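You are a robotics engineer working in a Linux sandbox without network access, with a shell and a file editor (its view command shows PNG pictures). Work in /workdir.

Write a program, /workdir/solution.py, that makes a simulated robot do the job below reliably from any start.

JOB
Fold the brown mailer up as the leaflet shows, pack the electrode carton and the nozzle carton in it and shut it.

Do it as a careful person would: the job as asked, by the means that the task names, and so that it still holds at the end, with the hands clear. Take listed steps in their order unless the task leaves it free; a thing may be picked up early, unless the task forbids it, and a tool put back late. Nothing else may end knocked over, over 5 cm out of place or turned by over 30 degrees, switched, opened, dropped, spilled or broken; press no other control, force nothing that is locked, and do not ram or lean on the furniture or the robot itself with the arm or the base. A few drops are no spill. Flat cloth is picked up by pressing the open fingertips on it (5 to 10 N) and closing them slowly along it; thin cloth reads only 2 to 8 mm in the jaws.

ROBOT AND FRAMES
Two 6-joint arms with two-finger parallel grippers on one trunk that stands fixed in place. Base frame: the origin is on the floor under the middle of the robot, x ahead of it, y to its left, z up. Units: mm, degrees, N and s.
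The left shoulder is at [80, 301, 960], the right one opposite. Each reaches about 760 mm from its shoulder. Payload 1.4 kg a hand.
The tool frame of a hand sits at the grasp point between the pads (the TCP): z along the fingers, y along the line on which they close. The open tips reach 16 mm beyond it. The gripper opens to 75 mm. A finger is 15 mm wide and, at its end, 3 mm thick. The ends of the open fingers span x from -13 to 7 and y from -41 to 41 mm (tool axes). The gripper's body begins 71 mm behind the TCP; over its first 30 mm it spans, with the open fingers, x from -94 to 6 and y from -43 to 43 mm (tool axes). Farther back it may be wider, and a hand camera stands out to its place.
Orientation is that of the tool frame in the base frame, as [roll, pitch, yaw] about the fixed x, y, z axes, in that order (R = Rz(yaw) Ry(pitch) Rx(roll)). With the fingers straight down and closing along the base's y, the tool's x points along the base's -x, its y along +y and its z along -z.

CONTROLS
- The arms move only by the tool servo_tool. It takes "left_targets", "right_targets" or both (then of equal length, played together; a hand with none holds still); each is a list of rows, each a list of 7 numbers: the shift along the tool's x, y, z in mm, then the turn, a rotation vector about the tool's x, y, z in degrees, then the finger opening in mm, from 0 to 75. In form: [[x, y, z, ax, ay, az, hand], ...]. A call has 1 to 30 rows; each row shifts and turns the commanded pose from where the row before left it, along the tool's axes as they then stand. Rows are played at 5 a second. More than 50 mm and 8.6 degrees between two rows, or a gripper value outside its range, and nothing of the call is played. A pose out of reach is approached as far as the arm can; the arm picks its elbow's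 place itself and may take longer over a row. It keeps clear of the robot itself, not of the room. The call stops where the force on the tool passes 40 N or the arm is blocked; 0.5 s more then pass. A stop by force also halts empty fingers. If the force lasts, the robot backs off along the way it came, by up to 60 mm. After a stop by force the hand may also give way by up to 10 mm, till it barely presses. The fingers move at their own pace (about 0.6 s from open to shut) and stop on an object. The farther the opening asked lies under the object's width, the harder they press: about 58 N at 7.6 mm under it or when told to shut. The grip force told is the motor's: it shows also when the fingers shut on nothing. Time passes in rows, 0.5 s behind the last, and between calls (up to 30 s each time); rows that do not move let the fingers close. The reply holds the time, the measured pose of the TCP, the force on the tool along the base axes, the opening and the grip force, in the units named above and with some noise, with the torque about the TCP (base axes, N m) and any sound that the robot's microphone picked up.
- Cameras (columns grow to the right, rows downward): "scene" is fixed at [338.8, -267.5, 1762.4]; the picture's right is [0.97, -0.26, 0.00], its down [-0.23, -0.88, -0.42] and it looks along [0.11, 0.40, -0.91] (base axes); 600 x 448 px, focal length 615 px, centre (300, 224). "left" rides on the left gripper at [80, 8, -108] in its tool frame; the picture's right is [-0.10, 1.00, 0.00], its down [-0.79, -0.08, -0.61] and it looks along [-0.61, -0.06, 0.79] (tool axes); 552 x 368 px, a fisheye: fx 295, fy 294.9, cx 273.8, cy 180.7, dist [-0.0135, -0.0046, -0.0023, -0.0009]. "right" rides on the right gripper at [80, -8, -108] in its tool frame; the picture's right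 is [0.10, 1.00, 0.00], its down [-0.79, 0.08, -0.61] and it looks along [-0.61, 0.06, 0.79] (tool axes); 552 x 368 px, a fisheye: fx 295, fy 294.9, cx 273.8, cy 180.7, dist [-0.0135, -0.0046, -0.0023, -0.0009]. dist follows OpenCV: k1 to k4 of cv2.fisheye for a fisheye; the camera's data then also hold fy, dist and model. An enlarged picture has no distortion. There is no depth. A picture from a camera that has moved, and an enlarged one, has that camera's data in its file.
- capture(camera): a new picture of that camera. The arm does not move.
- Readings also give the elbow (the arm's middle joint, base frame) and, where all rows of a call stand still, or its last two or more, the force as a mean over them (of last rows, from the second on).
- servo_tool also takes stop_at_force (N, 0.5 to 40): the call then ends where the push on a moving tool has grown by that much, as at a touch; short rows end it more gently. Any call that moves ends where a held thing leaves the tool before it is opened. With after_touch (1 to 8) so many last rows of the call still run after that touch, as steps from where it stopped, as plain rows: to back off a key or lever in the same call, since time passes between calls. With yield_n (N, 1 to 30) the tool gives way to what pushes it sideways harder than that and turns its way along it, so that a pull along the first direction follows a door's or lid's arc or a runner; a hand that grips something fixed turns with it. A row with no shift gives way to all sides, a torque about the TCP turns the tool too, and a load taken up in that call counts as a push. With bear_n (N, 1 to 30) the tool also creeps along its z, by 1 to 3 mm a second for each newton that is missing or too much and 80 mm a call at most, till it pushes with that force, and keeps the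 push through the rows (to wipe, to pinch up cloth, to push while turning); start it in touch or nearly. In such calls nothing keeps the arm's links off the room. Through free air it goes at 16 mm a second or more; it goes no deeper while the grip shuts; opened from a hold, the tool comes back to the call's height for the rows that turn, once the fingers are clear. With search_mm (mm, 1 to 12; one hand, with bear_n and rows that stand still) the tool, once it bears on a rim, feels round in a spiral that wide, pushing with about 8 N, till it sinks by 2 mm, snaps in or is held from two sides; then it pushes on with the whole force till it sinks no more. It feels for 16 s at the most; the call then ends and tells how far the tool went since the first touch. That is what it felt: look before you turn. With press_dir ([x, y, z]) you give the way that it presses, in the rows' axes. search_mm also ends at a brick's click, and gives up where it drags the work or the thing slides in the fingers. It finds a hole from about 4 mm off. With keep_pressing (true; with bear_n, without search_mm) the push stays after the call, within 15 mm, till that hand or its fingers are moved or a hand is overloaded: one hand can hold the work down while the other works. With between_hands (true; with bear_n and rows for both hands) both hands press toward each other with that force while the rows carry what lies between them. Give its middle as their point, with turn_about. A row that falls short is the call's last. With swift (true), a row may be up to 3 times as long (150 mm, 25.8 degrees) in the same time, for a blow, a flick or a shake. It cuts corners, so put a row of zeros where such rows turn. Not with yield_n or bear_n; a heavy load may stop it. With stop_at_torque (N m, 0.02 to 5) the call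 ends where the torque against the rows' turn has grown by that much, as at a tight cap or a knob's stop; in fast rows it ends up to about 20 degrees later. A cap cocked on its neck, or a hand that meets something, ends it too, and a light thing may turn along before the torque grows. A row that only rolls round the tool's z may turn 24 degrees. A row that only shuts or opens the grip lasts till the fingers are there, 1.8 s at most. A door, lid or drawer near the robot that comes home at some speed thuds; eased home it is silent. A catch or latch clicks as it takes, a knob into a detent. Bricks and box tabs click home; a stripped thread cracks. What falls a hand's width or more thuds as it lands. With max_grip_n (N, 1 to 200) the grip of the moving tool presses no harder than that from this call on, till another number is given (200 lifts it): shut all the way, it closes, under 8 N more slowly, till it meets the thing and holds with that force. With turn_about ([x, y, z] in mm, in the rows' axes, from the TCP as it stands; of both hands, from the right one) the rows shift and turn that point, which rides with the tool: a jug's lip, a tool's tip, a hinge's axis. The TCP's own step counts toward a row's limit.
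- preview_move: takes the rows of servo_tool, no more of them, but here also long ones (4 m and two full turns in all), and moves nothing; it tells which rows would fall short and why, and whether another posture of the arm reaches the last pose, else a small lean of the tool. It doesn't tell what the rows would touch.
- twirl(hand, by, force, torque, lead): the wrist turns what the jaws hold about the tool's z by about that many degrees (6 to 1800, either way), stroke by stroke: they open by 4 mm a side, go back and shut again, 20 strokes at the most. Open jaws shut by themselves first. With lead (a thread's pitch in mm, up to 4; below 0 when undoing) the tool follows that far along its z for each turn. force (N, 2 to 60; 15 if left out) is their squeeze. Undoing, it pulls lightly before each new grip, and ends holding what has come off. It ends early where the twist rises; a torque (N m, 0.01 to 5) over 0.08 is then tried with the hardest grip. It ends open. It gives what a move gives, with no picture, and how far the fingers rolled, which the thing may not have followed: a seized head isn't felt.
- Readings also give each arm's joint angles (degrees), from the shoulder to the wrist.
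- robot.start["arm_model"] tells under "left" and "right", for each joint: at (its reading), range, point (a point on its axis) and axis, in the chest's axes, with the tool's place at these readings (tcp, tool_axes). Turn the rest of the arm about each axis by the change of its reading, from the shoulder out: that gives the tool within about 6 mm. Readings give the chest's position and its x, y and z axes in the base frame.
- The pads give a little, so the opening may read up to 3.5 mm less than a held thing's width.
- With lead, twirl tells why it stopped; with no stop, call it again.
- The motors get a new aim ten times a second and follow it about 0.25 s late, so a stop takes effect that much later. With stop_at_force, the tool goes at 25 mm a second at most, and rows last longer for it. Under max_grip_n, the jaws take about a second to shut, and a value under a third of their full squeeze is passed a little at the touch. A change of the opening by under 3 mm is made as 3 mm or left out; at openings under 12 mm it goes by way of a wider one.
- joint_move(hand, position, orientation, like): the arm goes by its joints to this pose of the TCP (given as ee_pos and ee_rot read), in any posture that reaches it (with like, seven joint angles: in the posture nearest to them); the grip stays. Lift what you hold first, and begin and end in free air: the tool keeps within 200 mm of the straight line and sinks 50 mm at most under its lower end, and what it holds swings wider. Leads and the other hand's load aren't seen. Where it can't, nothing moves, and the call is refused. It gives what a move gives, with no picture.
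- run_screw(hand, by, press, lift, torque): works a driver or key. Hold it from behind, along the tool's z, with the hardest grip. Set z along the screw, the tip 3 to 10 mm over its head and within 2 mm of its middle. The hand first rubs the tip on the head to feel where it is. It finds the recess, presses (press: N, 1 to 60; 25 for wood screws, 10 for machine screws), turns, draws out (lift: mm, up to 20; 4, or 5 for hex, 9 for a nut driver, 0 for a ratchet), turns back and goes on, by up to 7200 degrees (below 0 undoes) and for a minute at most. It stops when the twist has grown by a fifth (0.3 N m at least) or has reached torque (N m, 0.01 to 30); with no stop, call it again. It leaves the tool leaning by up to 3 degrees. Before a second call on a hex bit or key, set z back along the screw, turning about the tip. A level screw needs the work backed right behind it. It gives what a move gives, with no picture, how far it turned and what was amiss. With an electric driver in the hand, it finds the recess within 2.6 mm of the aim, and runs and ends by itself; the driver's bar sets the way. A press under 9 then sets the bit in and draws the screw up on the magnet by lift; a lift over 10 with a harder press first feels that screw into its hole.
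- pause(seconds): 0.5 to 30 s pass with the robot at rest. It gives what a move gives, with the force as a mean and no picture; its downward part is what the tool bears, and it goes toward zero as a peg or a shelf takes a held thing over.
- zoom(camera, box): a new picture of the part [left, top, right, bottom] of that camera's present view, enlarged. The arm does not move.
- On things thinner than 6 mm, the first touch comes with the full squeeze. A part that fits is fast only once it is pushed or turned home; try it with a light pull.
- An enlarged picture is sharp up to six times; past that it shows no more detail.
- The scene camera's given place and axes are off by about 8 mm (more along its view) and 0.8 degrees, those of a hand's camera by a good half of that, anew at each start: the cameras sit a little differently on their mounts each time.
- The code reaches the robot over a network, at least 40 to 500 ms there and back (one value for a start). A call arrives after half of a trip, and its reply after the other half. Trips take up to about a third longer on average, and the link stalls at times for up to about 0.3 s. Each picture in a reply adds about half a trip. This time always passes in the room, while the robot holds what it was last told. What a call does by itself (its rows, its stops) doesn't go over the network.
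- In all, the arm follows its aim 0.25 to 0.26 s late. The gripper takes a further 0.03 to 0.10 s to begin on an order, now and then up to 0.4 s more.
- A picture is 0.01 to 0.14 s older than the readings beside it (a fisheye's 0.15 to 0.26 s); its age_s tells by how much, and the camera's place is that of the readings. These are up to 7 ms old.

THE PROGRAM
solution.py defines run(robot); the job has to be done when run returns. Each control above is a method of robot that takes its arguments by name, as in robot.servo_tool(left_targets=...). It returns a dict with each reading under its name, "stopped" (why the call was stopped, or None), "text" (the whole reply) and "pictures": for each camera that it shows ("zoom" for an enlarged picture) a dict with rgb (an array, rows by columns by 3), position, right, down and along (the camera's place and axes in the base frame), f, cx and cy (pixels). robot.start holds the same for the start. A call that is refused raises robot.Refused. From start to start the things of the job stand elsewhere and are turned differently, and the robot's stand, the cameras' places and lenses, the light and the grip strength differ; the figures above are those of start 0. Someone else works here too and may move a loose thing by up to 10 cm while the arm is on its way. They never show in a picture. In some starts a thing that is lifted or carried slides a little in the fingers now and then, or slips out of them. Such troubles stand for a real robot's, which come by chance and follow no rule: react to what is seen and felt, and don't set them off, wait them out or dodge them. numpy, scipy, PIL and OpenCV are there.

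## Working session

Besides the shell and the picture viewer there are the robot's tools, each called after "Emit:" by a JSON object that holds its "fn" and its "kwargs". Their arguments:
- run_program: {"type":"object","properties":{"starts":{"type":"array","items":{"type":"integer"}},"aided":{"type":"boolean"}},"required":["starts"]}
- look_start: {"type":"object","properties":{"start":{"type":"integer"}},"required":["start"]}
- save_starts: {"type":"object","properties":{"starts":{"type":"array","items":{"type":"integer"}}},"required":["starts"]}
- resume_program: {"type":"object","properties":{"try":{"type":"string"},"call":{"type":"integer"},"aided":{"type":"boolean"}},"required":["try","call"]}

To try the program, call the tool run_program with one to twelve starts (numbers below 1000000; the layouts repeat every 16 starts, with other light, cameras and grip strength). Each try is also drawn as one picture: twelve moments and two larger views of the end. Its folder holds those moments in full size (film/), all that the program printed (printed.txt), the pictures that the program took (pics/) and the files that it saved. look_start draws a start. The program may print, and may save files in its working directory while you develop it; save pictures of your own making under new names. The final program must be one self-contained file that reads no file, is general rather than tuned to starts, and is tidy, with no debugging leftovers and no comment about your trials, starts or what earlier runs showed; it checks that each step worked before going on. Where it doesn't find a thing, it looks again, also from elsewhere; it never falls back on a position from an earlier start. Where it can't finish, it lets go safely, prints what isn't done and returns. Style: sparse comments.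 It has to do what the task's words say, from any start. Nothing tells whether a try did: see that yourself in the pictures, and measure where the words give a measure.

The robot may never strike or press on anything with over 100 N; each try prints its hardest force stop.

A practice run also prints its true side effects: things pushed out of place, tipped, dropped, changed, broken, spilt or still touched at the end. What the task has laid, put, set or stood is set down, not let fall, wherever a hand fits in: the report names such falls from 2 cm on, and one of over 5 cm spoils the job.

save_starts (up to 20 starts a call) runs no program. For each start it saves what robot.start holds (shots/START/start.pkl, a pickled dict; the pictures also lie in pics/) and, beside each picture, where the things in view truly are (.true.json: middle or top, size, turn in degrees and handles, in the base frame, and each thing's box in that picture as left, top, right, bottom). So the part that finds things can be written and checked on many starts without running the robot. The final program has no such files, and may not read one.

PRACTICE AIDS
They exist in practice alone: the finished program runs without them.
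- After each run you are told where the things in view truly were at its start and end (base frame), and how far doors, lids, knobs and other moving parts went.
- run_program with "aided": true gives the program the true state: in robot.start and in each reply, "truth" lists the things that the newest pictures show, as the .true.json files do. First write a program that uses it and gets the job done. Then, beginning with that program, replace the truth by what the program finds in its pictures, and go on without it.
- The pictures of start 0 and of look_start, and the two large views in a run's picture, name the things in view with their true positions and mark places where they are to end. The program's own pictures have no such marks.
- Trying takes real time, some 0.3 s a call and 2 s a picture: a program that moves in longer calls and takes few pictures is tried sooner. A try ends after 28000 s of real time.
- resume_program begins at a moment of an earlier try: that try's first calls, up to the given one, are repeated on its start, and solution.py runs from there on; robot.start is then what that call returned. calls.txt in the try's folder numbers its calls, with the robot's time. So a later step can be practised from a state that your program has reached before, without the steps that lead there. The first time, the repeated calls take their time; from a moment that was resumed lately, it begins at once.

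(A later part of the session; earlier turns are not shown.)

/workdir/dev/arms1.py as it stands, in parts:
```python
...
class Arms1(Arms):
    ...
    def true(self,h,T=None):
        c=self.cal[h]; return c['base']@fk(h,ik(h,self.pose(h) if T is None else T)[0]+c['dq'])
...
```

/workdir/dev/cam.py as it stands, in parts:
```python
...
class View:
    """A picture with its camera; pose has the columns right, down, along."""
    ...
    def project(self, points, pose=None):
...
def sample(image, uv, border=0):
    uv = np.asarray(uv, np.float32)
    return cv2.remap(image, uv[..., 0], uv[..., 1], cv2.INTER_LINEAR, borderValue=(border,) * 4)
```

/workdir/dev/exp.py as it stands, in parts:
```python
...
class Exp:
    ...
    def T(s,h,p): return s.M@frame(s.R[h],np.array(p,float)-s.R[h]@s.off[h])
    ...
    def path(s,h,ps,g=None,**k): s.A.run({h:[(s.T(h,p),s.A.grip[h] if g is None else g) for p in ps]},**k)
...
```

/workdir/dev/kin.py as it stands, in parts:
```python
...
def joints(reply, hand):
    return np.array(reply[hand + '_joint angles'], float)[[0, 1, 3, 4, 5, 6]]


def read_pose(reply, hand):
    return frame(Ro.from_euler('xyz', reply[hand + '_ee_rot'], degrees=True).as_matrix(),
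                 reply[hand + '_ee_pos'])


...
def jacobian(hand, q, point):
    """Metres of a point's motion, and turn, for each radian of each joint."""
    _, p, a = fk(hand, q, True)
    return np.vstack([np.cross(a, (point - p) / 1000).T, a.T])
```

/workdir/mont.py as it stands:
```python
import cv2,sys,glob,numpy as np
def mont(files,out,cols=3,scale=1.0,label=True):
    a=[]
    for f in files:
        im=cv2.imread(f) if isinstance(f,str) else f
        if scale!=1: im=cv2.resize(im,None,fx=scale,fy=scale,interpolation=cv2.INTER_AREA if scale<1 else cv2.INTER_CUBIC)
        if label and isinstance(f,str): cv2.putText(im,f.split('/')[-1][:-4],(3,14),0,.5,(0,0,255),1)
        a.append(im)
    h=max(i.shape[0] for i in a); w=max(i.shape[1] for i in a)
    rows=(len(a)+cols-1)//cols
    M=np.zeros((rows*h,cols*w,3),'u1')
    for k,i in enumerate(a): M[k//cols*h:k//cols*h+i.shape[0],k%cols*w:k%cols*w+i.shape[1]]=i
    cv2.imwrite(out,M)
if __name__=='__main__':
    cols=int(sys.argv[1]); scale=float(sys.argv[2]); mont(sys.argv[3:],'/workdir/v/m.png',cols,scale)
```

```bash
cd /workdir/dev; cat model.py viz.py dry.py cam.py blank.py t_cal.py calib0.py
```

```text
import numpy as np, cv2
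from kin import *

CARD = 3.0
EAR = [(85, 55.2), (129, 55.2), (132.7, 59), (132.7, 93), (108, 107.4), (85, 109.3)]
WING = [(76.8, 113.5), (86, 115), (95, 119), (104, 125.5), (113, 135.5), (121, 146), (127.7, 156.5),
        (127.7, 187), (76.8, 204.7)]


def mirrored(half):
    return half + [(-x, y) for x, y in half[::-1]]


def make_panels():
    """name: (parent, point on the crease, its axis, outline in the flat blank), parents first."""
    panels = {
        'floor': (None, None, None, mirrored([(88.3, -51.5), (88.3, 51.5)])),
        'front': ('floor', (0, -51.5), (-1, 0), mirrored([(3, -100.7), (8.5, -104.5), (11, -111), (85, -111), (85, -51.5)])),
        'back': ('floor', (0, 51.5), (1, 0), mirrored([(85, 51.5), (85, 109.8)])),
        'lid': ('back', (0, 109.8), (1, 0), mirrored([(76.8, 109.8), (76.8, 210)])),
        'tuck': ('lid', (0, 210), (1, 0), mirrored([(73, 210), (73, 241), (71.4, 249), (66.8, 256), (60, 260.6), (52, 262.2)])),
    }
    for side, s in (('L', -1), ('R', 1)):
        for name, parent, x, outline in (
                ('front ear', 'front', 85, [(x, -y) for x, y in EAR[::-1]]),
                ('back ear', 'back', 85, EAR),
                ('wing', 'lid', 76.8, WING),
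                ('outer', 'floor', 88.3, [(88.3, -53.3), (147.3, -53.3), (147.3, 53.3), (88.3, 53.3)]),
                ('top', 'outer' + side, 147.3, [(147.3, -49.3), (154, -49), (154, 49), (147.3, 49.3)]),
                ('inner', 'top' + side, 154, [(154, -49), (211.7, -46), (211.7, -10), (214.7, -8), (214.7, 8),
                                              (211.7, 10), (211.7, 46), (154, 49)])):
            panels[name + side] = (parent, (s * x, 0), (0, -s), [(s * a, b) for a, b in outline][::s])
    return {k: (p, c, a, np.array(o, float)) for k, (p, c, a, o) in panels.items()}


PANELS = make_panels()


def panel_frames(pose, folds):
    """Where each panel's flat-blank coordinates lie once the creases are folded by these angles."""
    out = {}
    for name, (parent, crease, axis, _) in PANELS.items():
        out[name] = pose if parent is None else out[parent] @ about((*crease, CARD / 2), (*axis, 0), folds.get(name, 0.0))
    return out


def block(x0, x1, y0, y1, z0, z1):
    return np.array([(x, y, z) for x in (x0, x1) for y in (y0, y1) for z in (z0, z1)], float)


def rod(a, b, r):
    d = unit(b - a)
    u = unit(np.cross(d, (0.3, 0.5, 0.81)))
    ring = [r * (np.cos(t) * u + np.sin(t) * np.cross(d, u)) for t in np.arange(10) * np.pi / 5]
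    return np.concatenate([a + ring, b + ring])


FINGER = [(16, -5.5, 3), (-7, -28, 6), (-29, -53, 14), (-45, -75, 21), (-54, -94, 24), (-71, -94, 24)]


def hand_parts(hand, grip):
    parts = []
    for s in (-1, 1):
        rings = [block(x, 6.5, s * grip / 2, s * (grip / 2 + t), z, z) for z, x, t in FINGER]
        parts += [np.concatenate(pair) for pair in zip(rings, rings[1:])]
    y = 8 * SIDE[hand]
    return parts + [block(-94, 6, -43, 43, -71, -95), block(-94, -74, -15, 15, -95, -125),
                    rod(np.array([-44, 0, -95.]), np.array([-44, 0, -197.]), 30),
                    block(-20, 80, y - 5, y + 5, -127, -117), block(70, 101, y - 15, y + 15, -137, -100)]


def arm_parts(hand, q, grip, base=np.eye(4)):
    """Convex pieces of an arm, fingers first."""
    tool, p, a = fk(hand, q, True)
    wrist = apply(tool, (-44, 0, -166.3))
    ahead = a[4] * SIDE[hand]
    links = [rod(wrist + 30 * ahead, wrist + 92 * ahead, 32), rod(p[3] - 38 * a[3], p[3] + 38 * a[3], 33),
             rod(p[3], wrist + 55 * ahead, 25), rod(p[2] + 50 * unit(np.cross(p[3] - p[2], a[2])), p[3], 38),
             rod(p[2] - 50 * a[2], p[2] + 50 * a[2], 45), rod(p[1], p[2], 40)]
    return [apply(base, v) for v in [apply(tool, v) for v in hand_parts(hand, grip)] + links]
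import numpy as np, cv2, functools
from model import *
from scipy.spatial import ConvexHull, cKDTree
def surf(v,step):
    h=ConvexHull(v+np.random.default_rng(0).normal(0,1e-3,v.shape)); out=[]
    for t in h.simplices:
        a,b,c=v[t]; n=int(max(np.linalg.norm(a-b),np.linalg.norm(a-c),np.linalg.norm(c-b))/step)+1
        i,j=np.mgrid[:n+1,:n+1]; k=i+j<=n
        out.append(a+np.outer(i[k]/n,b-a)+np.outer(j[k]/n,c-a))
    p=np.concatenate(out); _,ix=np.unique(np.round(p/(step*.7)),axis=0,return_index=True); return np.r_[p[ix],v]
@functools.lru_cache(None)
def hand_cloud(h,g):
    ps=hand_parts(h,g); return np.concatenate([surf(v,2.5 if i%5<2 and i<10 else 6) for i,v in enumerate(ps)])
def arm_cloud(h,T,g):
    q=ik(h,T)[0]; ls=arm_parts(h,q,g)[15:]; out=[apply(T,hand_cloud(h,round(g)))]
    for v in ls:
        a,b=v[:10],v[10:]; n=int(np.linalg.norm(a[0]-b[0])/15)+1
        out+= [a+(b-a)*i/n for i in range(n+1)]+[(a+a.mean(0))/2,(b+b.mean(0))/2]
    return np.concatenate(out)
def gap(TL,gL,TR,gR):
    return cKDTree(arm_cloud('left',TL,gL)).query(arm_cloud('right',TR,gR)[::2],distance_upper_bound=120)[0].min()
SDF={}
for k,(_,_,_,o) in PANELS.items():
    m=np.zeros((1200,1200),'u1'); cv2.fillPoly(m,[np.round((o+300)*2).astype('i4')],1); SDF[k]=cv2.distanceTransform(1-m,cv2.DIST_L2,5)/2
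def panel_gaps(cloud,M,folds):
    out={}
    for k,F in panel_frames(M,folds).items():
        p=apply(inv(F),cloud); ij=np.clip(np.round((p[:,:2]+300)*2),0,1199).astype(int)
        out[k]=np.hypot(SDF[k][ij[:,1],ij[:,0]],np.maximum(abs(p[:,2]-1.5)-1.5,0)).min()
    return out
def render(M,folds,hands,eye=(0,-1,.8),scale=1.0,size=(440,400),centre=(0,20,70),extra=(),title=''):
    z=-unit(M[:3,:3]@np.array(eye,float)); x=unit(np.cross(z,UP)) if abs(z[2])<.999 else M[:3,0]; y=np.cross(z,x); C=np.array([x,y,z]); c=apply(M,centre)
    W,H=size; im=np.full((H,W,3),235,'u1'); Z=np.full((H,W),1e9)
    def poly(P,col,edge=False):
        p=(P-c)@C.T; uv=p[:,:2]*scale+(W/2,H/2)
        n=sum(np.cross(a,b) for a,b in zip(p,np.roll(p,-1,0)))
        if np.linalg.norm(n)<1e-6: return
        n=unit(n); x0,y0=np.clip(np.floor(uv.min(0)).astype(int)-1,0,(W,H)); x1,y1=np.clip(np.ceil(uv.max(0)).astype(int)+2,0,(W,H))
        if x1<=x0 or y1<=y0: return
        m=np.zeros((y1-y0,x1-x0),'u1'); pts=[np.round((uv-(x0,y0))*16).astype('i4')]; cv2.fillPoly(m,pts,1,shift=4)
        if edge: cv2.polylines(m,pts,True,2,shift=4)
        X,Y=np.meshgrid((np.arange(x0,x1)-W/2)/scale,(np.arange(y0,y1)-H/2)/scale)
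        d=np.clip((n@p[0]-n[0]*X-n[1]*Y)/(n[2] if abs(n[2])>1e-3 else 1e-3),p[:,2].min(),p[:,2].max())
        k=(m>0)&(d<Z[y0:y1,x0:x1]); Z[y0:y1,x0:x1][k]=d[k]; sh=.5+.5*abs(n@unit([.3,.5,.8]))
        im[y0:y1,x0:x1][k]=np.array(col)*sh; im[y0:y1,x0:x1][k&(m==2)]=(20,40,70)
    for k,F in panel_frames(M,folds).items():
        o=PANELS[k][3]
        for zz,col in((0,(70,130,190)),(3,(130,190,235))): poly(apply(F,np.c_[o,np.full(len(o),zz)]),col,True)
    sol=[(v,(200,110,90) if h=='left' else (90,170,90)) for h,(T,g) in hands.items() for v in arm_parts(h,ik(h,T)[0],g)[:19]]+list(extra)
    for v,col in sol:
        for t in ConvexHull(v+np.random.default_rng(0).normal(0,1e-3,v.shape)).simplices: poly(v[t],col)
    cv2.putText(im,title,(3,14),0,.45,(0,0,200),1)
    return im
import sys,pickle,importlib.util,os,collections
sys.path.insert(0,'/workdir/dev')
from viz import *
class Fake:
    class Refused(Exception): pass
    def __init__(s,start,park=True):
        s.start=pickle.load(open(f'/workdir/shots/{start}/start.pkl','rb')); s.start['truth']=[]
        s.T={h:read_pose(s.start,h) for h in HANDS}; s.g={h:75 for h in HANDS}; s.T={h:frame(np.diag([-1,1,-1.]),(260,480*SIDE[h],980)) for h in HANDS} if park else s.T; s.start.update({h+'_ee_pos':s.T[h][:3,3] for h in HANDS}); s.t=0; s.n=0; s.log=[]
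    def reply(s):
        r={'stopped':None,'text':'','t':s.t,'truth':[],'pictures':{}}; s.n+=1
        for h in HANDS:
            r[h+'_ee_pos']=s.T[h][:3,3]; r[h+'_ee_rot']=Ro.from_matrix(s.T[h][:3,:3]).as_euler('xyz',degrees=True)
            r[h+'_mean force']=r[h+'_ft_force']=[0,0,0]; r[h+'_grip_width']=s.g[h]; r[h+'_grasp_force']=0
        return r
    def servo_tool(s,left_targets=None,right_targets=None,**k):
        rows={'left':left_targets,'right':right_targets}
        worst=(999,0)
        for i in range(len(left_targets or right_targets)):
            s.t+=.2
            for h in HANDS:
                if rows[h]:
                    row=np.array(rows[h][i]); assert np.linalg.norm(row[:3])<=50 and np.linalg.norm(row[3:6])<=8.6
                    s.T[h]=s.T[h]@twist(row[:6]); s.g[h]=row[6]; q,m=ik(h,s.T[h])
                    if m<0.5: print('DRY: limit',h,s.n,i,q.round(),round(m,1))
            s.log.append((s.n,dict(s.T),dict(s.g)))
            d=gap(s.T['left'],s.g['left'],s.T['right'],s.g['right'])
            if d<worst[0]: worst=(round(d),i)
        s.t+=.7
        if worst[0]<35: print('DRY: call',s.n+1,'arm gap',worst)
        return s.reply()
    def pause(s,seconds): s.t+=seconds; return s.reply()
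    def capture(s,camera): r=s.reply(); r['pictures']={camera:s.start['pictures'][camera]}; return r
    def zoom(s,camera,box): r=s.reply(); r['pictures']={'zoom':s.start['pictures'][camera]}; return r
if __name__=='__main__':
    spec=importlib.util.spec_from_file_location('sol','/workdir/solution.py'); m=importlib.util.module_from_spec(spec); spec.loader.exec_module(m)
    os.chdir('/tmp'); f=Fake(int(sys.argv[1])); m.run(f); print('calls',f.n,'time',round(f.t))
import numpy as np, cv2
from kin import *


class View:
    """A picture with its camera; pose has the columns right, down, along."""

    def __init__(self, pic, pose=None):
        self.rgb = pic['rgb']
        self.f, self.fy = pic['f'], pic.get('fy', pic['f'])
        self.c = np.array([pic['cx'], pic['cy']])
        self.dist = np.array(pic['dist']) if pic.get('model') == 'fisheye' else None
        axes = np.column_stack([pic['right'], pic['down'], pic['along']])
        self.given = frame(Ro.from_matrix(axes).as_matrix(), pic['position'])
        self.pose = self.given.copy() if pose is None else pose

    def project(self, points, pose=None):
        pose = self.pose if pose is None else pose
        d = (points - pose[:3, 3]) @ pose[:3, :3]
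        if self.dist is None:
            xy = d[..., :2] / np.maximum(d[..., 2:], 1.0)
        else:
            r = np.maximum(np.hypot(d[..., 0], d[..., 1]), 1e-9)
            a = np.minimum(np.arctan2(r, d[..., 2]), 1.35)
            k, a2 = self.dist, a * a
            xy = d[..., :2] * (a * (1 + a2 * (k[0] + a2 * (k[1] + a2 * (k[2] + a2 * k[3])))) / r)[..., None]
        return xy * (self.f, self.fy) + self.c - 0.5

    def rays(self, pixels):
        xy = (np.asarray(pixels, float) + 0.5 - self.c) / (self.f, self.fy)
        if self.dist is None:
            d = np.concatenate([xy, np.ones(xy.shape[:-1] + (1,))], -1)
        else:
            r = np.maximum(np.linalg.norm(xy, axis=-1, keepdims=True), 1e-9)
            a, k = r, self.dist
            for _ in range(6):
                a2 = a * a
                a = r / (1 + a2 * (k[0] + a2 * (k[1] + a2 * (k[2] + a2 * k[3]))))
            d = np.concatenate([xy / r * np.sin(a), np.cos(a)], -1)
        return d @ self.pose[:3, :3].T

    def on_level(self, pixels, z):
        d = self.rays(pixels)
        return self.pose[:3, 3] + d * ((z - self.pose[2, 3]) / d[..., 2:])


def sample(image, uv, border=0):
    uv = np.asarray(uv, np.float32)
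    return cv2.remap(image, uv[..., 0], uv[..., 1], cv2.INTER_LINEAR, borderValue=(border,) * 4)
import numpy as np, cv2
from kin import *
from cam import *

HALF = [(0, -100.5), (5.5, -102), (9.5, -106), (11, -111), (85.5, -111), (85.5, -109.3), (108, -107.4),
        (132.7, -93), (132.7, -59), (129, -55.2), (129, -53.3), (148.3, -53.3), (148.3, -49.3), (211.7, -46),
        (211.7, -10), (214.7, -8), (214.7, 8), (211.7, 10), (211.7, 46), (148.3, 49.3), (148.3, 53.3),
        (129, 53.3), (129, 55.2), (132.7, 59), (132.7, 93), (108, 107.4), (85.5, 109.3), (85.5, 111), (78, 111),
        (78, 113.5), (86, 115), (95, 119), (104, 125.5), (113, 135.5), (121, 146), (127.7, 156.5), (127.7, 187),
        (78, 204.5), (78, 212), (73, 212), (73, 241), (71.4, 249), (66.8, 256), (60, 260.6), (52, 262.2), (0, 262.2)]
OUTLINE = np.array(HALF + [(-x, y) for x, y in HALF[-2:0:-1]], float)


def edge_points(poly, spacing, margin=2.0):
    """Points along a counter-clockwise polygon and their outward normals."""
    ps, ns = [], []
    for a, b in zip(poly, np.roll(poly, -1, 0)):
        length = np.linalg.norm(b - a)
        if length < 2 * margin + 2:
            continue
        d = (b - a) / length
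        k = max(1, int(round((length - 2 * margin) / spacing)))
        for s in margin + (np.arange(k) + 0.5) * (length - 2 * margin) / k:
            ps.append(a + s * d)
            ns.append((d[1], -d[0]))
    return np.array(ps), np.array(ns)


def warmth(rgb, blur=0.7):
    """Log red/blue ratio, the green's place between them, and the brightness."""
    g = np.log(cv2.GaussianBlur(rgb.astype(np.float32), (0, 0), blur) + 8)
    return np.dstack([g[..., 0] - g[..., 2], g[..., 0] - g[..., 1], g.mean(2)])
import pickle,sys
sys.path.insert(0,'/workdir')
from blank import *
from mont import mont
from scipy.optimize import least_squares
np.set_printoptions(precision=1,suppress=True,linewidth=150)
EP,EN=edge_points(OUTLINE,4.0)
def fit(v,M,T0):
    W=warmth(v.rgb)
    T=T0.copy()
    for reach in (40,28,20,12,8,5,4):
        N=np.c_[EN,np.zeros(len(EN))]@M[:3,:3].T
        P=apply(M,np.c_[EP,np.full(len(EP),3.0)])
        facing=((T[:3,3]-P)*N).sum(1)>0
        uv=v.project(P,T); tg=v.project(P+np.cross(UP,N),T)-uv; tg/=np.linalg.norm(tg,axis=1)[:,None]
        n=np.c_[tg[:,1],-tg[:,0]]; n*=np.sign(((v.project(P+N,T)-uv)*n).sum(1))[:,None]
        s=np.arange(-reach-6,reach+6.01,0.5)
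        pts=uv[:,None]+s[None,:,None]*n[:,None]
        pr=sample(W,pts,np.nan)
        w=pr[...,0]; L=pr[...,2]
        g=w[:,:-24]*0
        ins=(w[:,4:-20]+w[:,7:-17])/2; out=(w[:,17:-7]+w[:,20:-4])/2
        sc=ins-out
        ok=(ins>0.25)&(L[:,20:-4]>4.5)&(L[:,4:-20]>4.5)
        sc=np.where(ok&np.isfinite(sc),sc,0)*np.exp(-0.5*(s[12:-12]/reach)**2)
        k=sc.argmax(1); good=sc.max(1)>0.15
        off=np.zeros(len(P))
        for i in np.where(good)[0]:
            c=k[i]+12; seg=np.s_[c-7:c+8]
            l=L[i,seg]; d=-np.gradient(w[i,seg]); dl=-np.gradient(l)
            e=dl if dl[2:-2].max()>0.06 else d
            j=np.argmax(e[1:-1])+1; den=e[j-1]-2*e[j]+e[j+1]
            off[i]=s[c-7+j]+(0.25*(e[j-1]-e[j+1])/den if den<0 else 0)
        good&=np.isfinite(off)
        tgt=uv+off[:,None]*n
        def res(x):
            return np.r_[((v.project(P[good],T@twist(x))-tgt[good])*n[good]).sum(1), untwist(inv(T0)@T@twist(x))*[.02,.02,.02,.05,.05,.05]]
        r=least_squares(res,np.zeros(6),loss='cauchy',f_scale=max(.7,reach/6))
        T=T@twist(r.x)
    return T,good.sum(),np.median(abs(r.fun[:-6])),tgt[good]
if __name__=='__main__':
    start,data=pickle.load(open(sys.argv[1],'rb'))
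    m=[t for t in start['truth'] if t['name']=='brown mailer'][0]
    M=planar(m['centre'][0],m['centre'][1],m['yaw']); ims=[]
    for d in data:
        v=View(d['pic']); T,n,e,tg=fit(v,M,v.given); d['true']=T; d['n']=n; d['e']=e; d['given']=v.given
        E=T@inv(v.given); tcp=read_pose(d['r'],d['h'])[:3,3]
        print(d['h'],n,round(e,2),'dTCP',apply(E,tcp)-tcp,'rot',untwist(E)[3:],joints(d['r'],d['h']))
        im=v.rgb[:,:,::-1].copy()
        for u in v.project(apply(M,np.c_[EP,np.full(len(EP),3.0)]),T): cv2.circle(im,tuple(np.round(u).astype(int)),1,(0,0,255),-1)
        for u in v.project(apply(M,np.c_[EP,np.full(len(EP),3.0)])): cv2.circle(im,tuple(np.round(u).astype(int)),1,(255,0,0),-1)
        ims.append(im); del d['pic']
    mont(ims[:6]+ims[18:24],'/workdir/v/m.png',4,0.7)
    pickle.dump(data,open(sys.argv[1]+'.fit','wb'))
import pickle,sys
from blank import *
from scipy.optimize import least_squares
B0=frame(None,(400,0,740))
def solve(D,h):
    qs=[ik(h,read_pose(d['r'],h))[0] for d in D]
    C=[inv(read_pose(d['r'],h))@d['given'] for d in D]
    def res(x):
        P=x.reshape(-1,6); out=[]
        for d,q,c in zip(D,qs,C):
            T=B0@twist(P[2])@inv(B0)@fk(h,q+P[0])@c@twist(P[1]); tip=inv(c)
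            out.append(untwist(inv(T@tip)@d['true']@tip)*[1,1,1,3,3,3])
        return np.r_[np.ravel(out),P[0]*.5,P[1]*[.15,.15,.15,1,1,1],P[2]*[.15,.15,.15,.7,.7,.7]]
    P=least_squares(res,np.zeros(18)).x.reshape(3,6)
    return dict(dq=P[0],base=B0@twist(P[2])@inv(B0),mount=twist(P[1]))
if __name__=='__main__':
    data=pickle.load(open(sys.argv[1]+'.fit','rb'))
    cal={h:solve([d for d in data if d['h']==h],h) for h in HANDS}
    for h in HANDS: print(cal[h]['dq'].round(2),untwist(cal[h]['mount']).round(2))
    pickle.dump(cal,open(sys.argv[2],'wb'))
```

```bash
cd /workdir; ls v pics | head -60; ls runs; python3 - <<'E'
import json
t=json.load(open('shots/14/pics/000_scene.true.json'))
t=t if isinstance(t,list) else t.get('things',t)
for x in t[:6]: print(x)
E
```

```text
pics:

v:
leaf.png
m.png
rect.png
sc0.png
sc1.png
sc2.png
sc3.png
002_start8
003_start4
004_start15
005_start4
006_start14
007_start14
008_start14
009_start14
010_start14
011_start14
012_start14
013_start14
014_start14
015_start14
{'name': 'brown mailer', 'centre': [374.0, 60.0, 741.0], 'size': [176.0, 103.0, 3.0], 'yaw': -86.0, 'tilt': 0, 'foot_top_z': [740.0, 743.0], 'box': [258, 228, 331, 313]}
{'name': 'electrode carton', 'centre': [340.0, 415.0, 748.0], 'size': [118.0, 38.0, 17.0], 'yaw': 61.0, 'tilt': 0, 'foot_top_z': [740.0, 757.0], 'box': [155, 195, 178, 217]}
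{'name': 'brown mailer inside', 'top': [378.0, 61.0, 743.0], 'size': [132.0, 76.0], 'yaw': -86.0}
{'name': 'nozzle carton', 'centre': [440.0, -198.0, 748.0], 'size': [80.0, 36.0, 17.0], 'yaw': 62.0, 'tilt': 0, 'foot_top_z': [740.0, 757.0], 'box': [419, 295, 457, 341]}
{'name': 'brown mailer left wall top', 'centre': [362.0, 211.0, 741.0], 'moves': 'turns', 'axis': [1.0, 0.08, 0.0], 'pivot': [362.0, 207.0, 741.0], 'now': -0.0, 'shut_open': [90.0, 0.0], 'box': [231, 214, 258, 255]}
{'name': 'brown mailer left outer wall', 'centre': [365.0, 178.0, 741.0], 'moves': 'turns', 'axis': [1.0, 0.08, 0.0], 'pivot': [367.0, 148.0, 741.0], 'now': -0.0, 'shut_open': [90.0, 0.0], 'box': [232, 220, 284, 271]}
```

Emit:
{"fn": "resume_program", "kwargs": {"try": "006_start14", "call": 1, "aided": true}}

```text
start 14: the program ran to its end; ended at 36 s after 16 calls; force stops 2, the hardest at 45 N; side effects: sp box is still touched; picture: runs/016_start14/film.png
truly, at the start (base frame, mm): brown mailer middle [374.0, 60.0, 741.0], turned -86.0 degrees; electrode carton middle [340.0, 415.0, 748.0], turned 61.0 degrees; brown mailer inside top [378.0, 61.0, 743.0], turned -86.0 degrees; nozzle carton middle [440.0, -198.0, 748.0], turned 62.0 degrees; brown mailer left wall top middle [362.0, 211.0, 741.0], turned to -0.0 degrees (shut 90.0, open 0.0); brown mailer left outer wall middle [365.0, 178.0, 741.0], turned to -0.0 degrees (shut 90.0, open 0.0); brown mailer right front ear middle [303.0, -53.0, 741.0], turned to -0.0 degrees (shut 90.0, open 0.0); brown mailer left inner wall middle [360.0, 243.0, 741.0], turned to -0.0 degrees (shut 90.0, open 0.0); brown mailer left front ear middle [286.0, 161.0, 741.0], turned to -0.0 degrees (shut 90.0,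 open 0.0); brown mailer left back ear middle [445.0, 174.0, 741.0], turned to 0.0 degrees (shut 90.0, open 0.0); brown mailer front wall middle [293.0, 54.0, 741.0], turned to 0.0 degrees (shut 90.0, open 0.0); brown mailer right outer wall middle [383.0, -57.0, 741.0], turned to -0.0 degrees (shut 90.0, open 0.0); brown mailer right wall top middle [385.0, -90.0, 741.0], turned to -0.0 degrees (shut 90.0, open 0.0); brown mailer right inner wall middle [388.0, -122.0, 741.0], turned to -0.0 degrees (shut 90.0, open 0.0); brown mailer back wall middle [455.0, 67.0, 741.0], turned to -0.0 degrees (shut 90.0, open 0.0); brown mailer left lid wing middle [526.0, 171.0, 741.0], turned to 0.0 degrees (shut 90.0, open 0.0)
truly, at the end (base frame, mm): brown mailer middle [380.0, 57.0, 741.0], turned -82.0 degrees; electrode carton middle [340.0, 415.0, 748.0], turned 61.0 degrees; brown mailer inside top [384.0, 57.0, 743.0], turned -82.0 degrees; nozzle carton middle [440.0, -198.0, 748.0], turned 62.0 degrees; brown mailer back wall middle [460.0, 68.0, 742.0], turned to 0.0 degrees (shut 90.0, open 0.0); brown mailer front wall middle [300.0, 46.0, 742.0], turned to 1.1 degrees (shut 90.0, open 0.0); brown mailer right front ear middle [316.0, -60.0, 742.0], turned to 0.0 degrees (shut 90.0, open 0.0); brown mailer right back ear middle [473.0, -39.0, 742.0], turned to 0.1 degrees (shut 90.0, open 0.0); brown mailer right outer wall middle [396.0, -60.0, 742.0], turned to 0.2 degrees (shut 90.0, open 0.0); brown mailer lid middle [539.0, 78.0, 742.0], turned to 0.0 degrees (shut 90.0, open 0.0); brown mailer left back ear middle [444.0, 174.0, 742.0], turned to 0.0 degrees (shut 90.0, open 0.0); brown mailer left outer wall middle [364.0, 174.0, 742.0], turned to 0.0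 degrees (shut 90.0, open 0.0); brown mailer left front ear middle [287.0, 152.0, 742.0], turned to -0.0 degrees (shut 90.0, open 0.0); brown mailer right wall top middle [400.0, -93.0, 742.0], turned to -0.0 degrees (shut 90.0, open 0.0); brown mailer right lid wing middle [552.0, -19.0, 742.0], turned to 0.0 degrees (shut 90.0, open 0.0); brown mailer left lid wing middle [526.0, 176.0, 742.0], turned to 0.0 degrees (shut 90.0, open 0.0)
truly, parts that move: brown mailer left wall top turns from 90 (shut) to 0 (open) degrees: -0 at the start, -0 to -0 on the way, -0 at the end; brown mailer left outer wall turns from 90 (shut) to 0 (open) degrees: -0 at the start, -0 to 0.1 on the way, 0 at the end; brown mailer right front ear turns from 90 (shut) to 0 (open) degrees: -0 at the start, -0 to -0 on the way, 0 at the end; brown mailer left inner wall turns from 90 (shut) to 0 (open) degrees: -0 at the start, -0 to -0 on the way, -0 at the end; brown mailer left front ear turns from 90 (shut) to 0 (open) degrees: -0 at the start, -0 to -0 on the way, -0 at the end; brown mailer left back ear turns from 90 (shut) to 0 (open) degrees: 0 at the start, 0 to 0 on the way, 0 at the end; brown mailer front wall turns from 90 (shut) to 0 (open) degrees: 0 at the start, 0 to 2.6 on the way, 1.1 at the end; brown mailer right outer wall turns from 90 (shut) to 0 (open) degrees: -0 at the start, -0 to 0.2 on the way, 0.2 at the end
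STOP stopped in row 14 (left hand): the force on the tool passed its limit at 45 N (the readings are from after the stop); the commanded pose is now the measured one
NOTE ['stops so far: 1, the hardest at 45 N', 'stopped in row 14 (left hand): the force on the tool passed its limit at 45 N (the readings are from after the stop); the commanded pose is now the measured one']
hold [16.4 41.3  3. ] [-0.2  2.7  5.4] ([374.0, 59.0, 741.0], -86.0, 0) {}
STOP stopped in row 16 (left hand): the force on the tool passed its limit at 41 N (the readings are from after the stop); the commanded pose is now the measured one
NOTE ['stops so far: 2, the hardest at 45 N', 'stopped in row 16 (left hand): the force on the tool passed its limit at 41 N (the readings are from after the stop); the commanded pose is now the measured one']
hold [21.2 41.   2.9] [-0.4  1.6  5.9] ([375.0, 57.0, 741.0], -86.0, 0) {}
NOTE ['stops so far: 2, the hardest at 45 N']
touch [  47.7 -118.2   -2.2] [ 1.5 -1.8  5.7] ([374.0, 58.0, 741.0], -86.0, 0) {}
NOTE ['right hand out of reach, approached as far as the arm can: row 15 (row 15: the arm would meet the other arm; short by 3.0 mm and 1.0 degrees)', 'stops so far: 2, the hardest at 45 N']
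in [ 53.  -99.6   5.4] [-1.2 -2.6 -0.9] ([380.0, 56.0, 742.0], -82.0, 1) {'back': 1, 'front': 3}
NOTE ['stops so far: 2, the hardest at 45 N']
5 [ 53.  -99.6   5.4] [-1.2 -2.3 -1.2] ([380.0, 56.0, 742.0], -82.0, 1) {'back': 1, 'front': 3}
NOTE ['stops so far: 2, the hardest at 45 N']
10 [ 53.  -99.5   5.5] [-1.5 -2.1 -1.2] ([380.0, 56.0, 742.0], -82.0, 1) {'back': 1, 'front': 3}
NOTE ['stops so far: 2, the hardest at 45 N']
15 [ 53.  -99.5   5.5] [-1.5 -2.5 -1.4] ([380.0, 56.0, 742.0], -82.0, 1) {'back': 1, 'front': 3}
NOTE ['stops so far: 2, the hardest at 45 N']
22 [ 53.1 -99.4   5.5] [-1.2 -2.8 -0.9] ([380.0, 56.0, 742.0], -82.0, 1) {'back': 1, 'front': 3}
NOTE ['stops so far: 2, the hardest at 45 N']
30 [ 53.1 -99.4   5.5] [-1.3 -2.1 -1.2] ([380.0, 56.0, 743.0], -82.0, 1) {'back': 1, 'front': 3}
NOTE ['stops so far: 2, the hardest at 45 N']
40 [ 53.1 -99.4   5.6] [-1.4 -2.5 -1.1] ([380.0, 56.0, 743.0], -82.0, 1) {'back': 1, 'front': 3}
pic [ 53.1 -99.4   5.6] [-1.4 -2.5 -1.1] ([380.0, 56.0, 743.0], -82.0, 1) {'back': 1, 'front': 3}
NOTE ['stops so far: 2, the hardest at 45 N']
rel [  42.2 -123.    -2.6] [2.  7.2 7.6] ([380.0, 57.0, 741.0], -82.0, 0) {'front': 1}
```

```bash
cd /workdir; ls runs/016_start14; head -c 1500 runs/016_start14/calls.txt; python3 - <<'E'
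import pickle,sys
sys.path.insert(0,'dev')
from exp import *
np.set_printoptions(precision=2)
L=pickle.load(open('runs/016_start14/log.pkl','rb'))
print(L[0][2])
for h,cmd,r in L:
    q=joints(r,h); T=read_pose(r,h); qc=ik(h,cmd)[0]; q2=ik(h,T)[0]
    W=np.r_[r.get(h+'_mean force',r[h+'_ft_force']),r[h+'_wrist_torque']]
    print(h,qc-q2,'tau',jacobian(h,q2,T[:3,3]).T@W)
E
```

```text
calls.txt
film
film.png
log.pkl
pics
printed.txt
solution.py
1 2.8 s servo_tool
2 3.0 s zoom
3 6.5 s servo_tool
4 9.8 s servo_tool
5 11.3 s servo_tool
6 15.2 s servo_tool
7 19.5 s servo_tool
8 21.1 s servo_tool
9 24.8 s servo_tool
10 26.6 s servo_tool
11 28.2 s servo_tool
12 29.7 s servo_tool
13 31.1 s servo_tool
14 32.5 s servo_tool
15 34.0 s servo_tool
16 34.1 s capture
17 35.6 s servo_tool
{'left_ee_pos': [415.6, 47.4, 761.8], 'left_ee_rot': [177.9, 41.9, 93.3], 'left_ft_force': [2.7, 0.4, 5.4], 'left_wrist_torque': [0.0, 0.02, 0.03], 'left_grip_width': 9.7, 'left_grasp_force': 0.2, 'left_joint angles': [26.9, 38.3, 0.0, 113.0, 2.4, 56.1, -50.8], 'left_elbow': [224.0, 217.1, 1167.0], "left joints allow a turn about the tool's z of": [10.0, -180.0]}
left [0. 0. 0. 0. 0. 0.] tau [-0.85 -2.65 -2.22 -0.89  0.   -0.09]
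left [0. 0. 0. 0. 0. 0.] tau [-0.63 -2.69 -1.97 -0.77 -0.19 -0.04]
right [ 0.07  0.88  0.03 -0.54 -0.11  0.03] tau [ 0.13 -1.53 -0.1   0.66  0.09  0.06]
right [-0.9   0.02 -0.85 -4.04  6.97 -1.93] tau [ 1.11  0.5   0.45  0.19 -0.62  0.05]
right [-1.13 -0.89 -1.49 -3.01  7.26 -2.22] tau [ 0.96  0.55  0.41  0.13 -0.53  0.09]
right [-1.24 -1.57 -1.84 -2.2   7.5  -2.36] tau [ 0.98  0.48  0.27  0.05 -0.56  0.08]
right [-1.4  -1.99 -2.19 -1.35  7.51 -2.51] tau [ 1.11  0.62  0.43  0.12 -0.64  0.09]
right [-1.64 -2.27 -2.71 -0.1   7.15 -2.69] tau [ 1.11  0.56  0.51  0.24 -0.6   0.1 ]
right [-2.   -2.4  -3.47  1.37  6.57 -2.97] tau [ 0.9   0.57  0.41  0.15 -0.58  0.1 ]
right [-2.54 -2.25 -4.65  3.21  5.58 -3.41] tau [ 1.08  0.51  0.36  0.1  -0.63  0.11]
right [-2.42 -2.03 -3.34  6.74 -3.31 -0.76] tau [-2.52 -3.02 -2.1  -0.34  1.53 -0.41]
```

View /workdir/v/leaf.png

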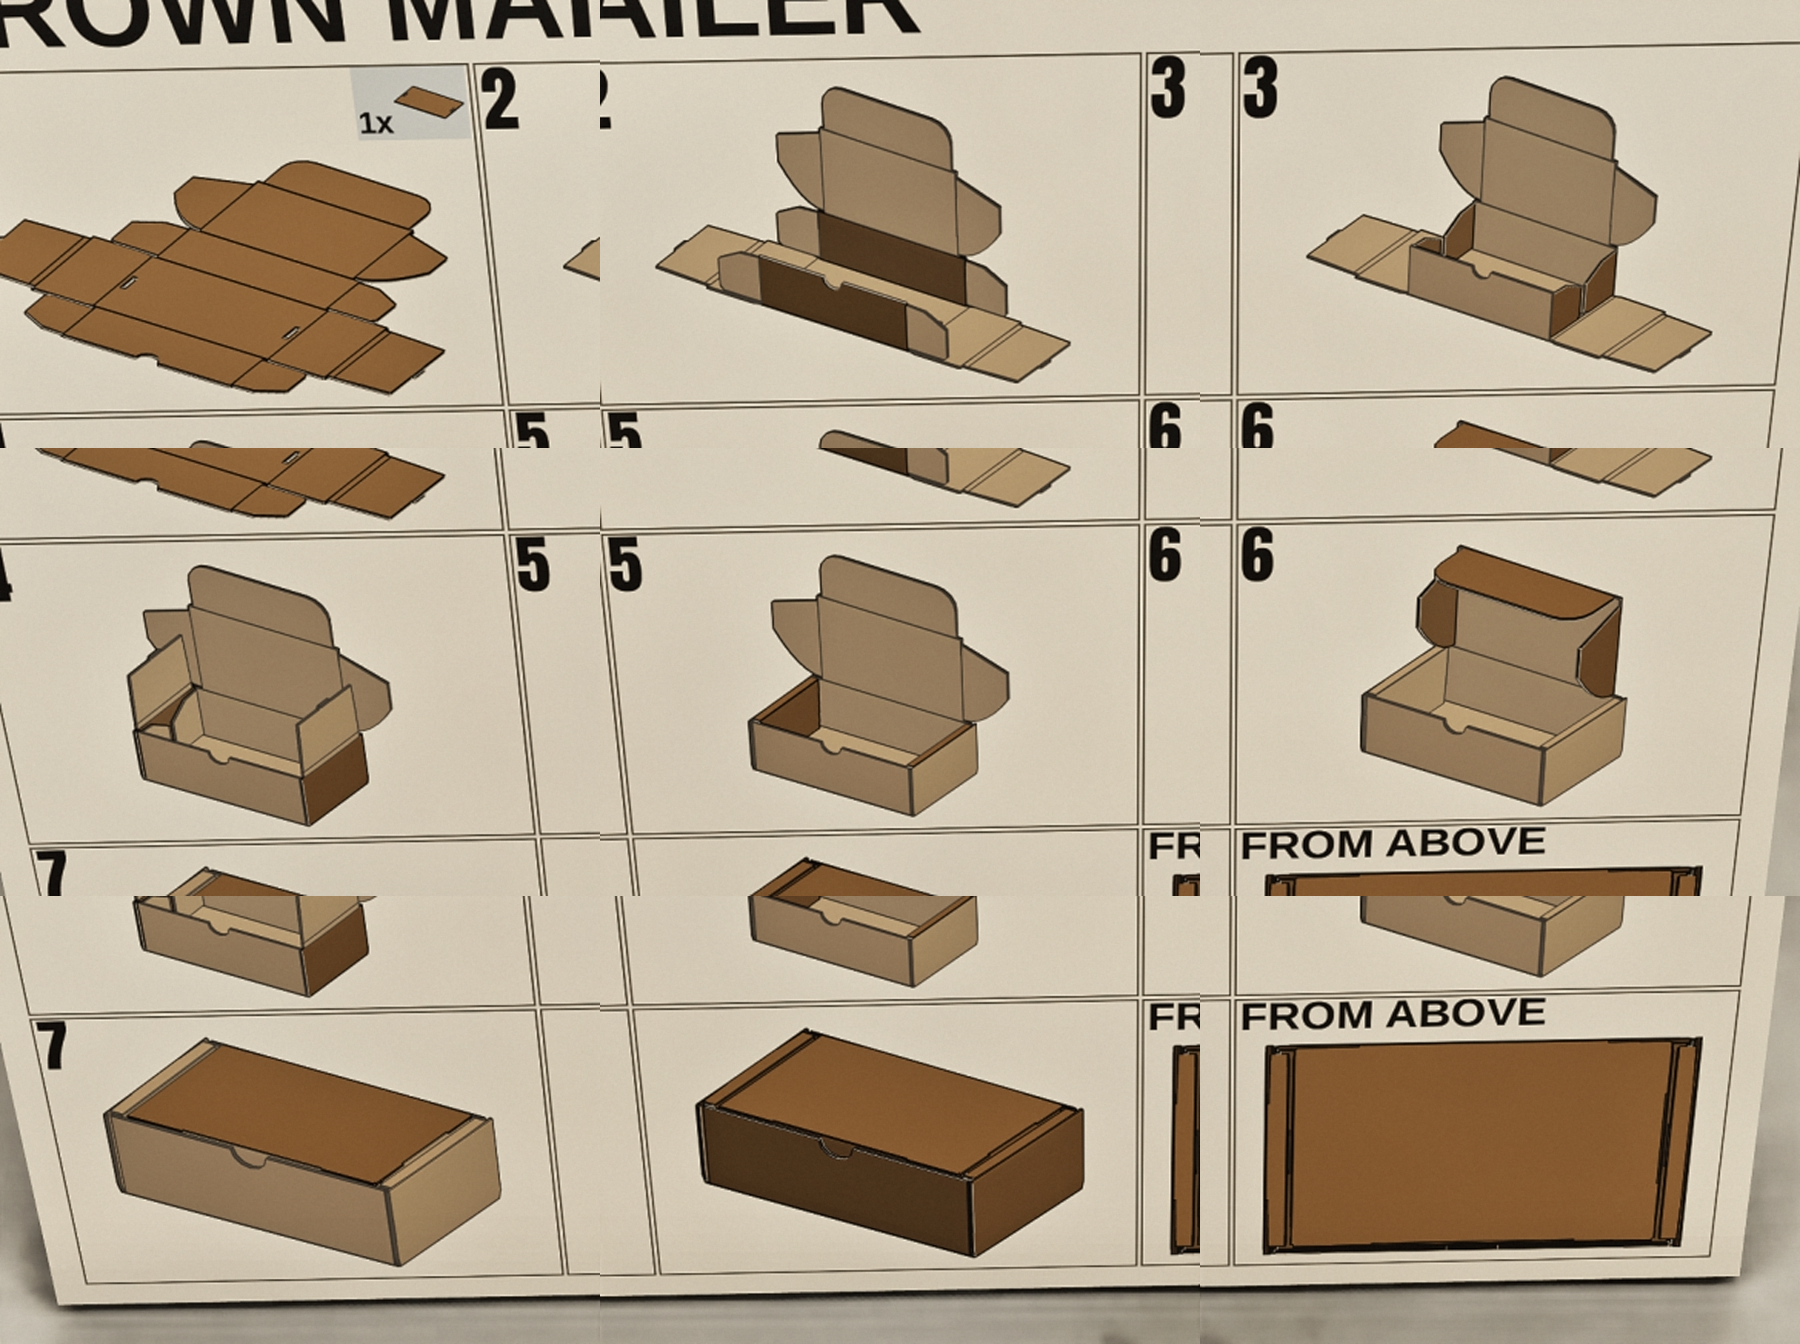

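View /workdir/runs/016_start14/film.png

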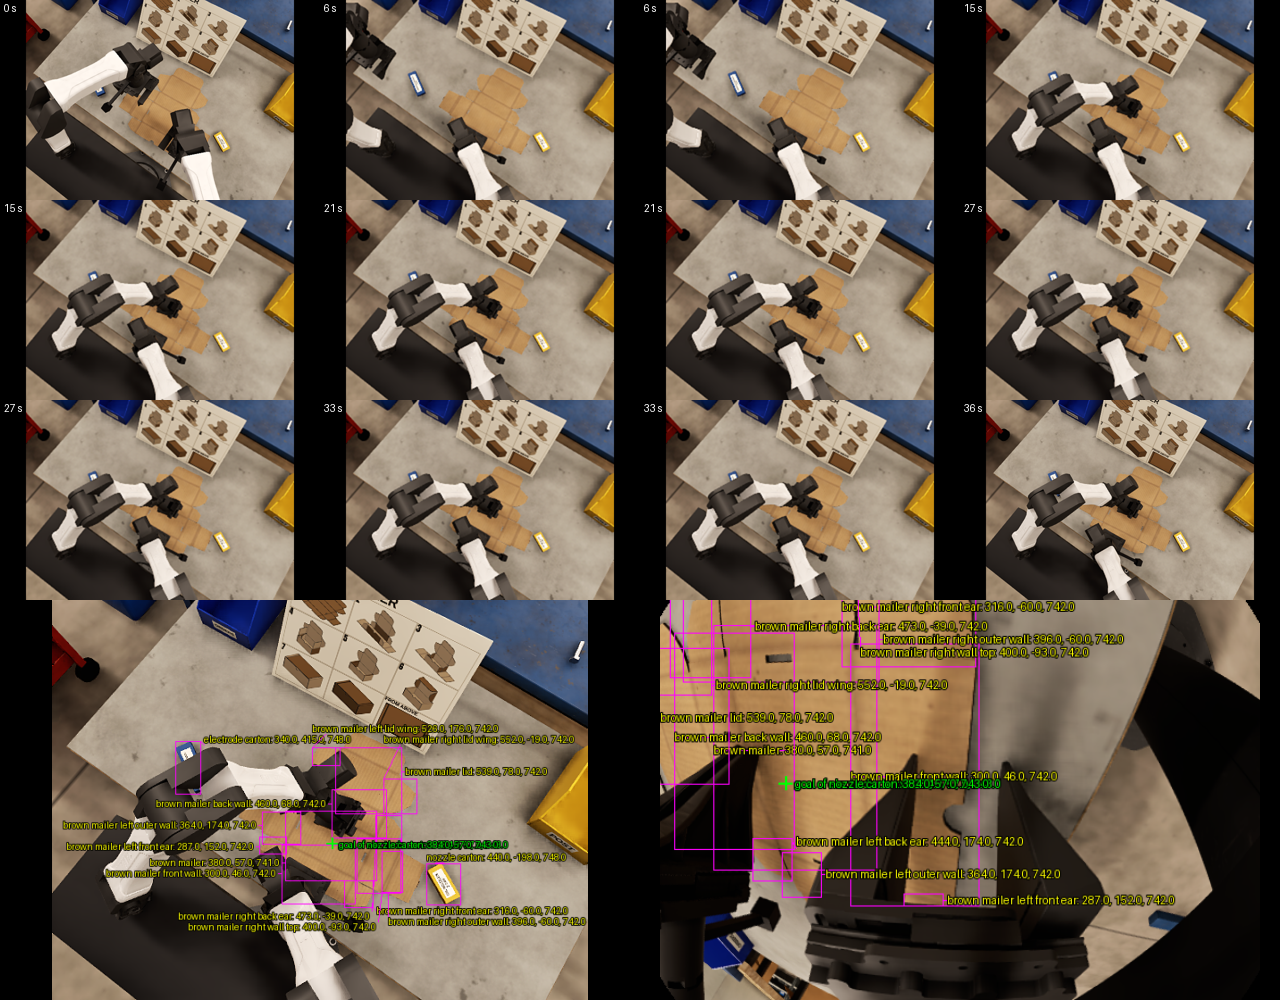

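```bash
cd /workdir; python3 mont.py 4 0.75 $(for i in $(seq 0 15); do echo shots/$i/pics/000_scene.png; done)
```

```text
(no output)
```

View /workdir/v/m.png

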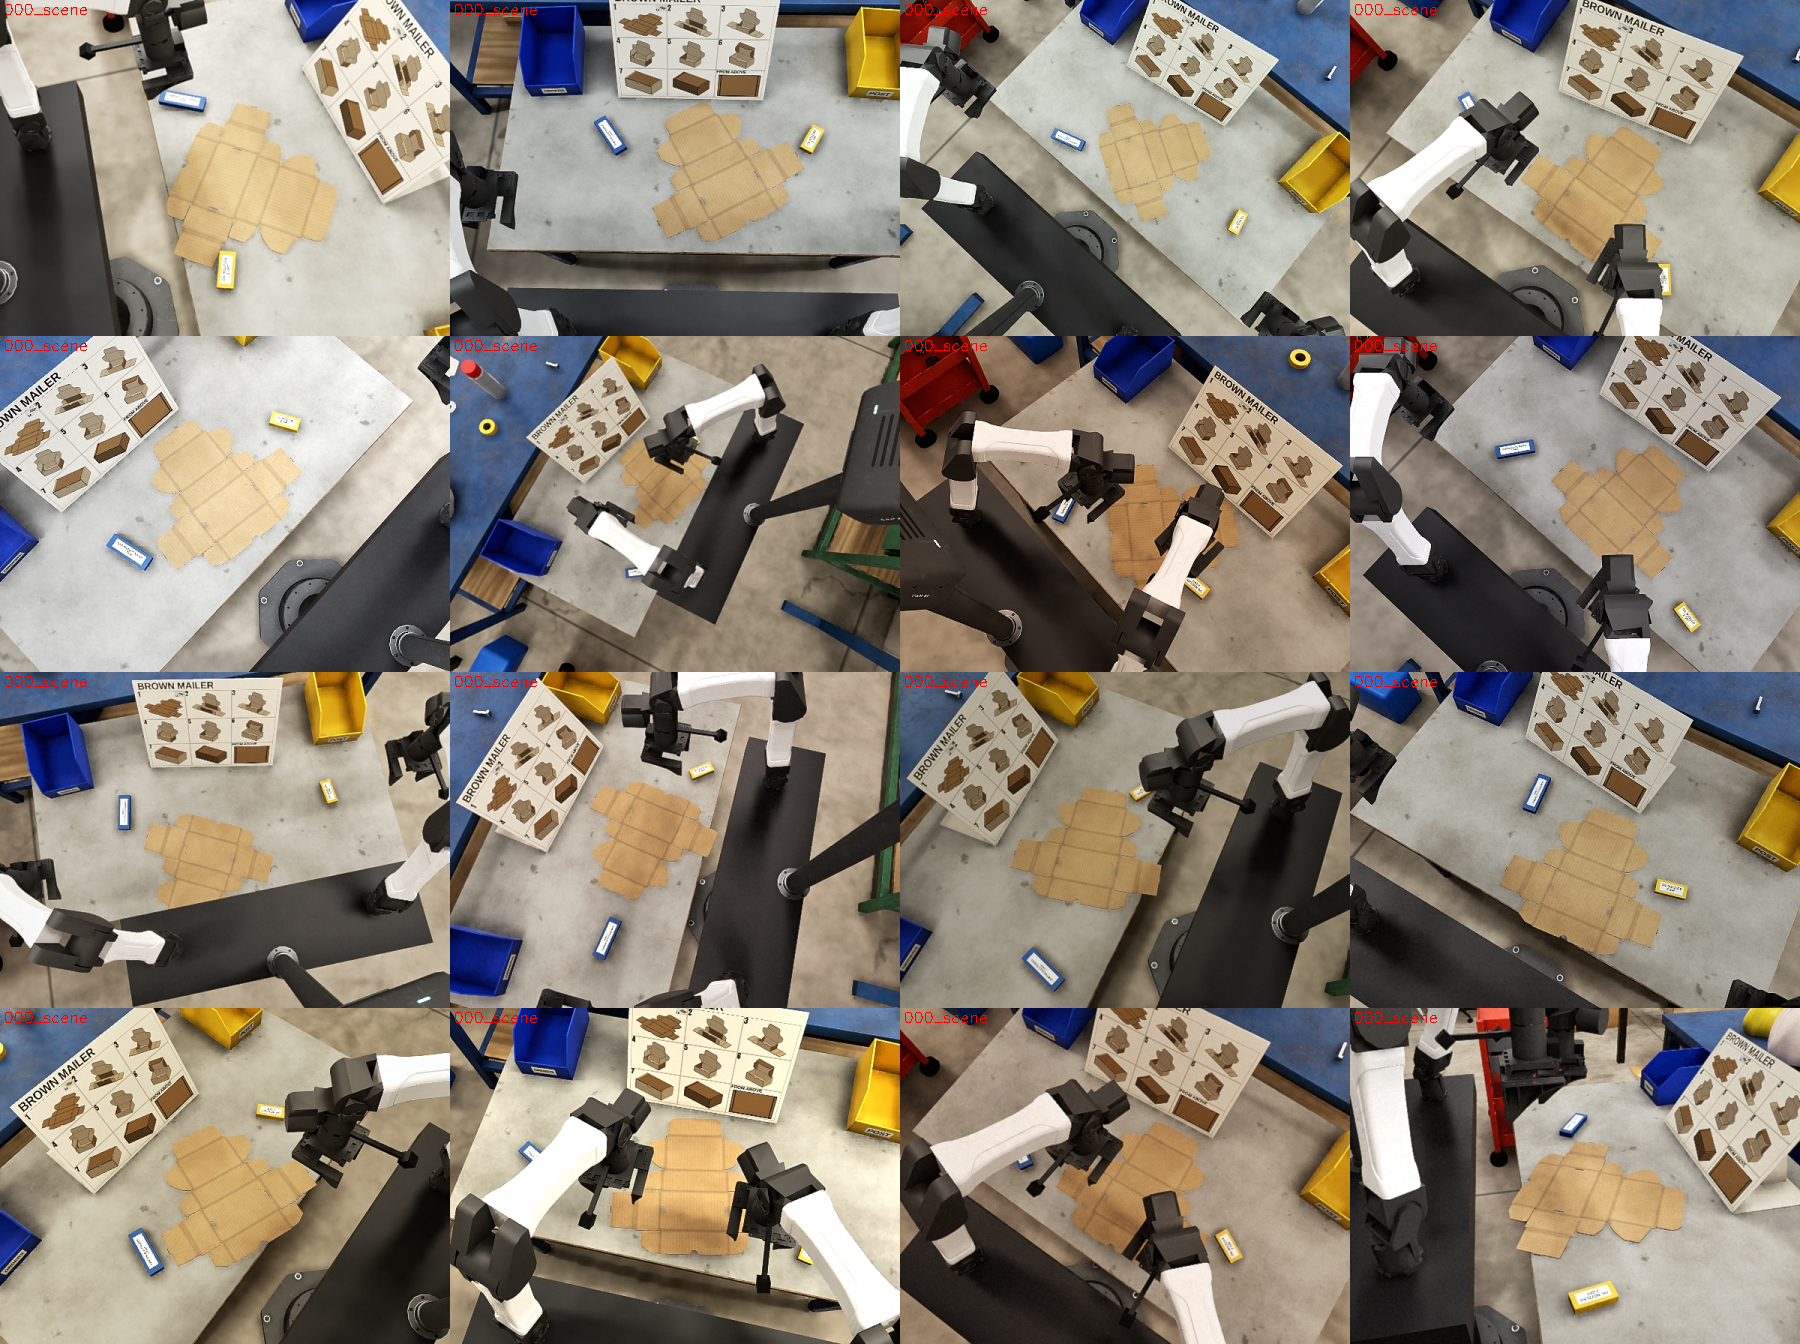

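```bash
cd /workdir; ls runs/016_start14/pics; python3 - <<'E'
import pickle,sys,json
sys.path.insert(0,'dev')
from exp import *
import cv2
ims=[]
for n in range(16):
    s=pickle.load(open(f'shots/{n}/start.pkl','rb')); v=View(s['pictures']['scene'])
    X,Y=np.meshgrid(np.arange(850,50,-2.5),np.arange(550,-550,-2.5),indexing='ij')
    im=sample(v.rgb,v.project(np.dstack([X,Y,np.full(X.shape,740.)])))[:,:,::-1].copy()
    for x in range(100,900,100): cv2.line(im,(0,int((850-x)/2.5)),(440,int((850-x)/2.5)),(0,0,255),1); cv2.putText(im,str(x),(0,int((850-x)/2.5)),0,.35,(0,255,255))
    for y in (-300,0,300): cv2.line(im,(int((550-y)/2.5),0),(int((550-y)/2.5),320),(0,0,255),1)
    cv2.putText(im,str(n),(400,20),0,.6,(0,255,0),2)
    ims.append(im)
cv2.imwrite('v/m.png',np.vstack([np.hstack(ims[i:i+4]) for i in range(0,16,4)]))
E
```

```text
002_zoom.json
002_zoom.png
021_right.json
021_right.png
```

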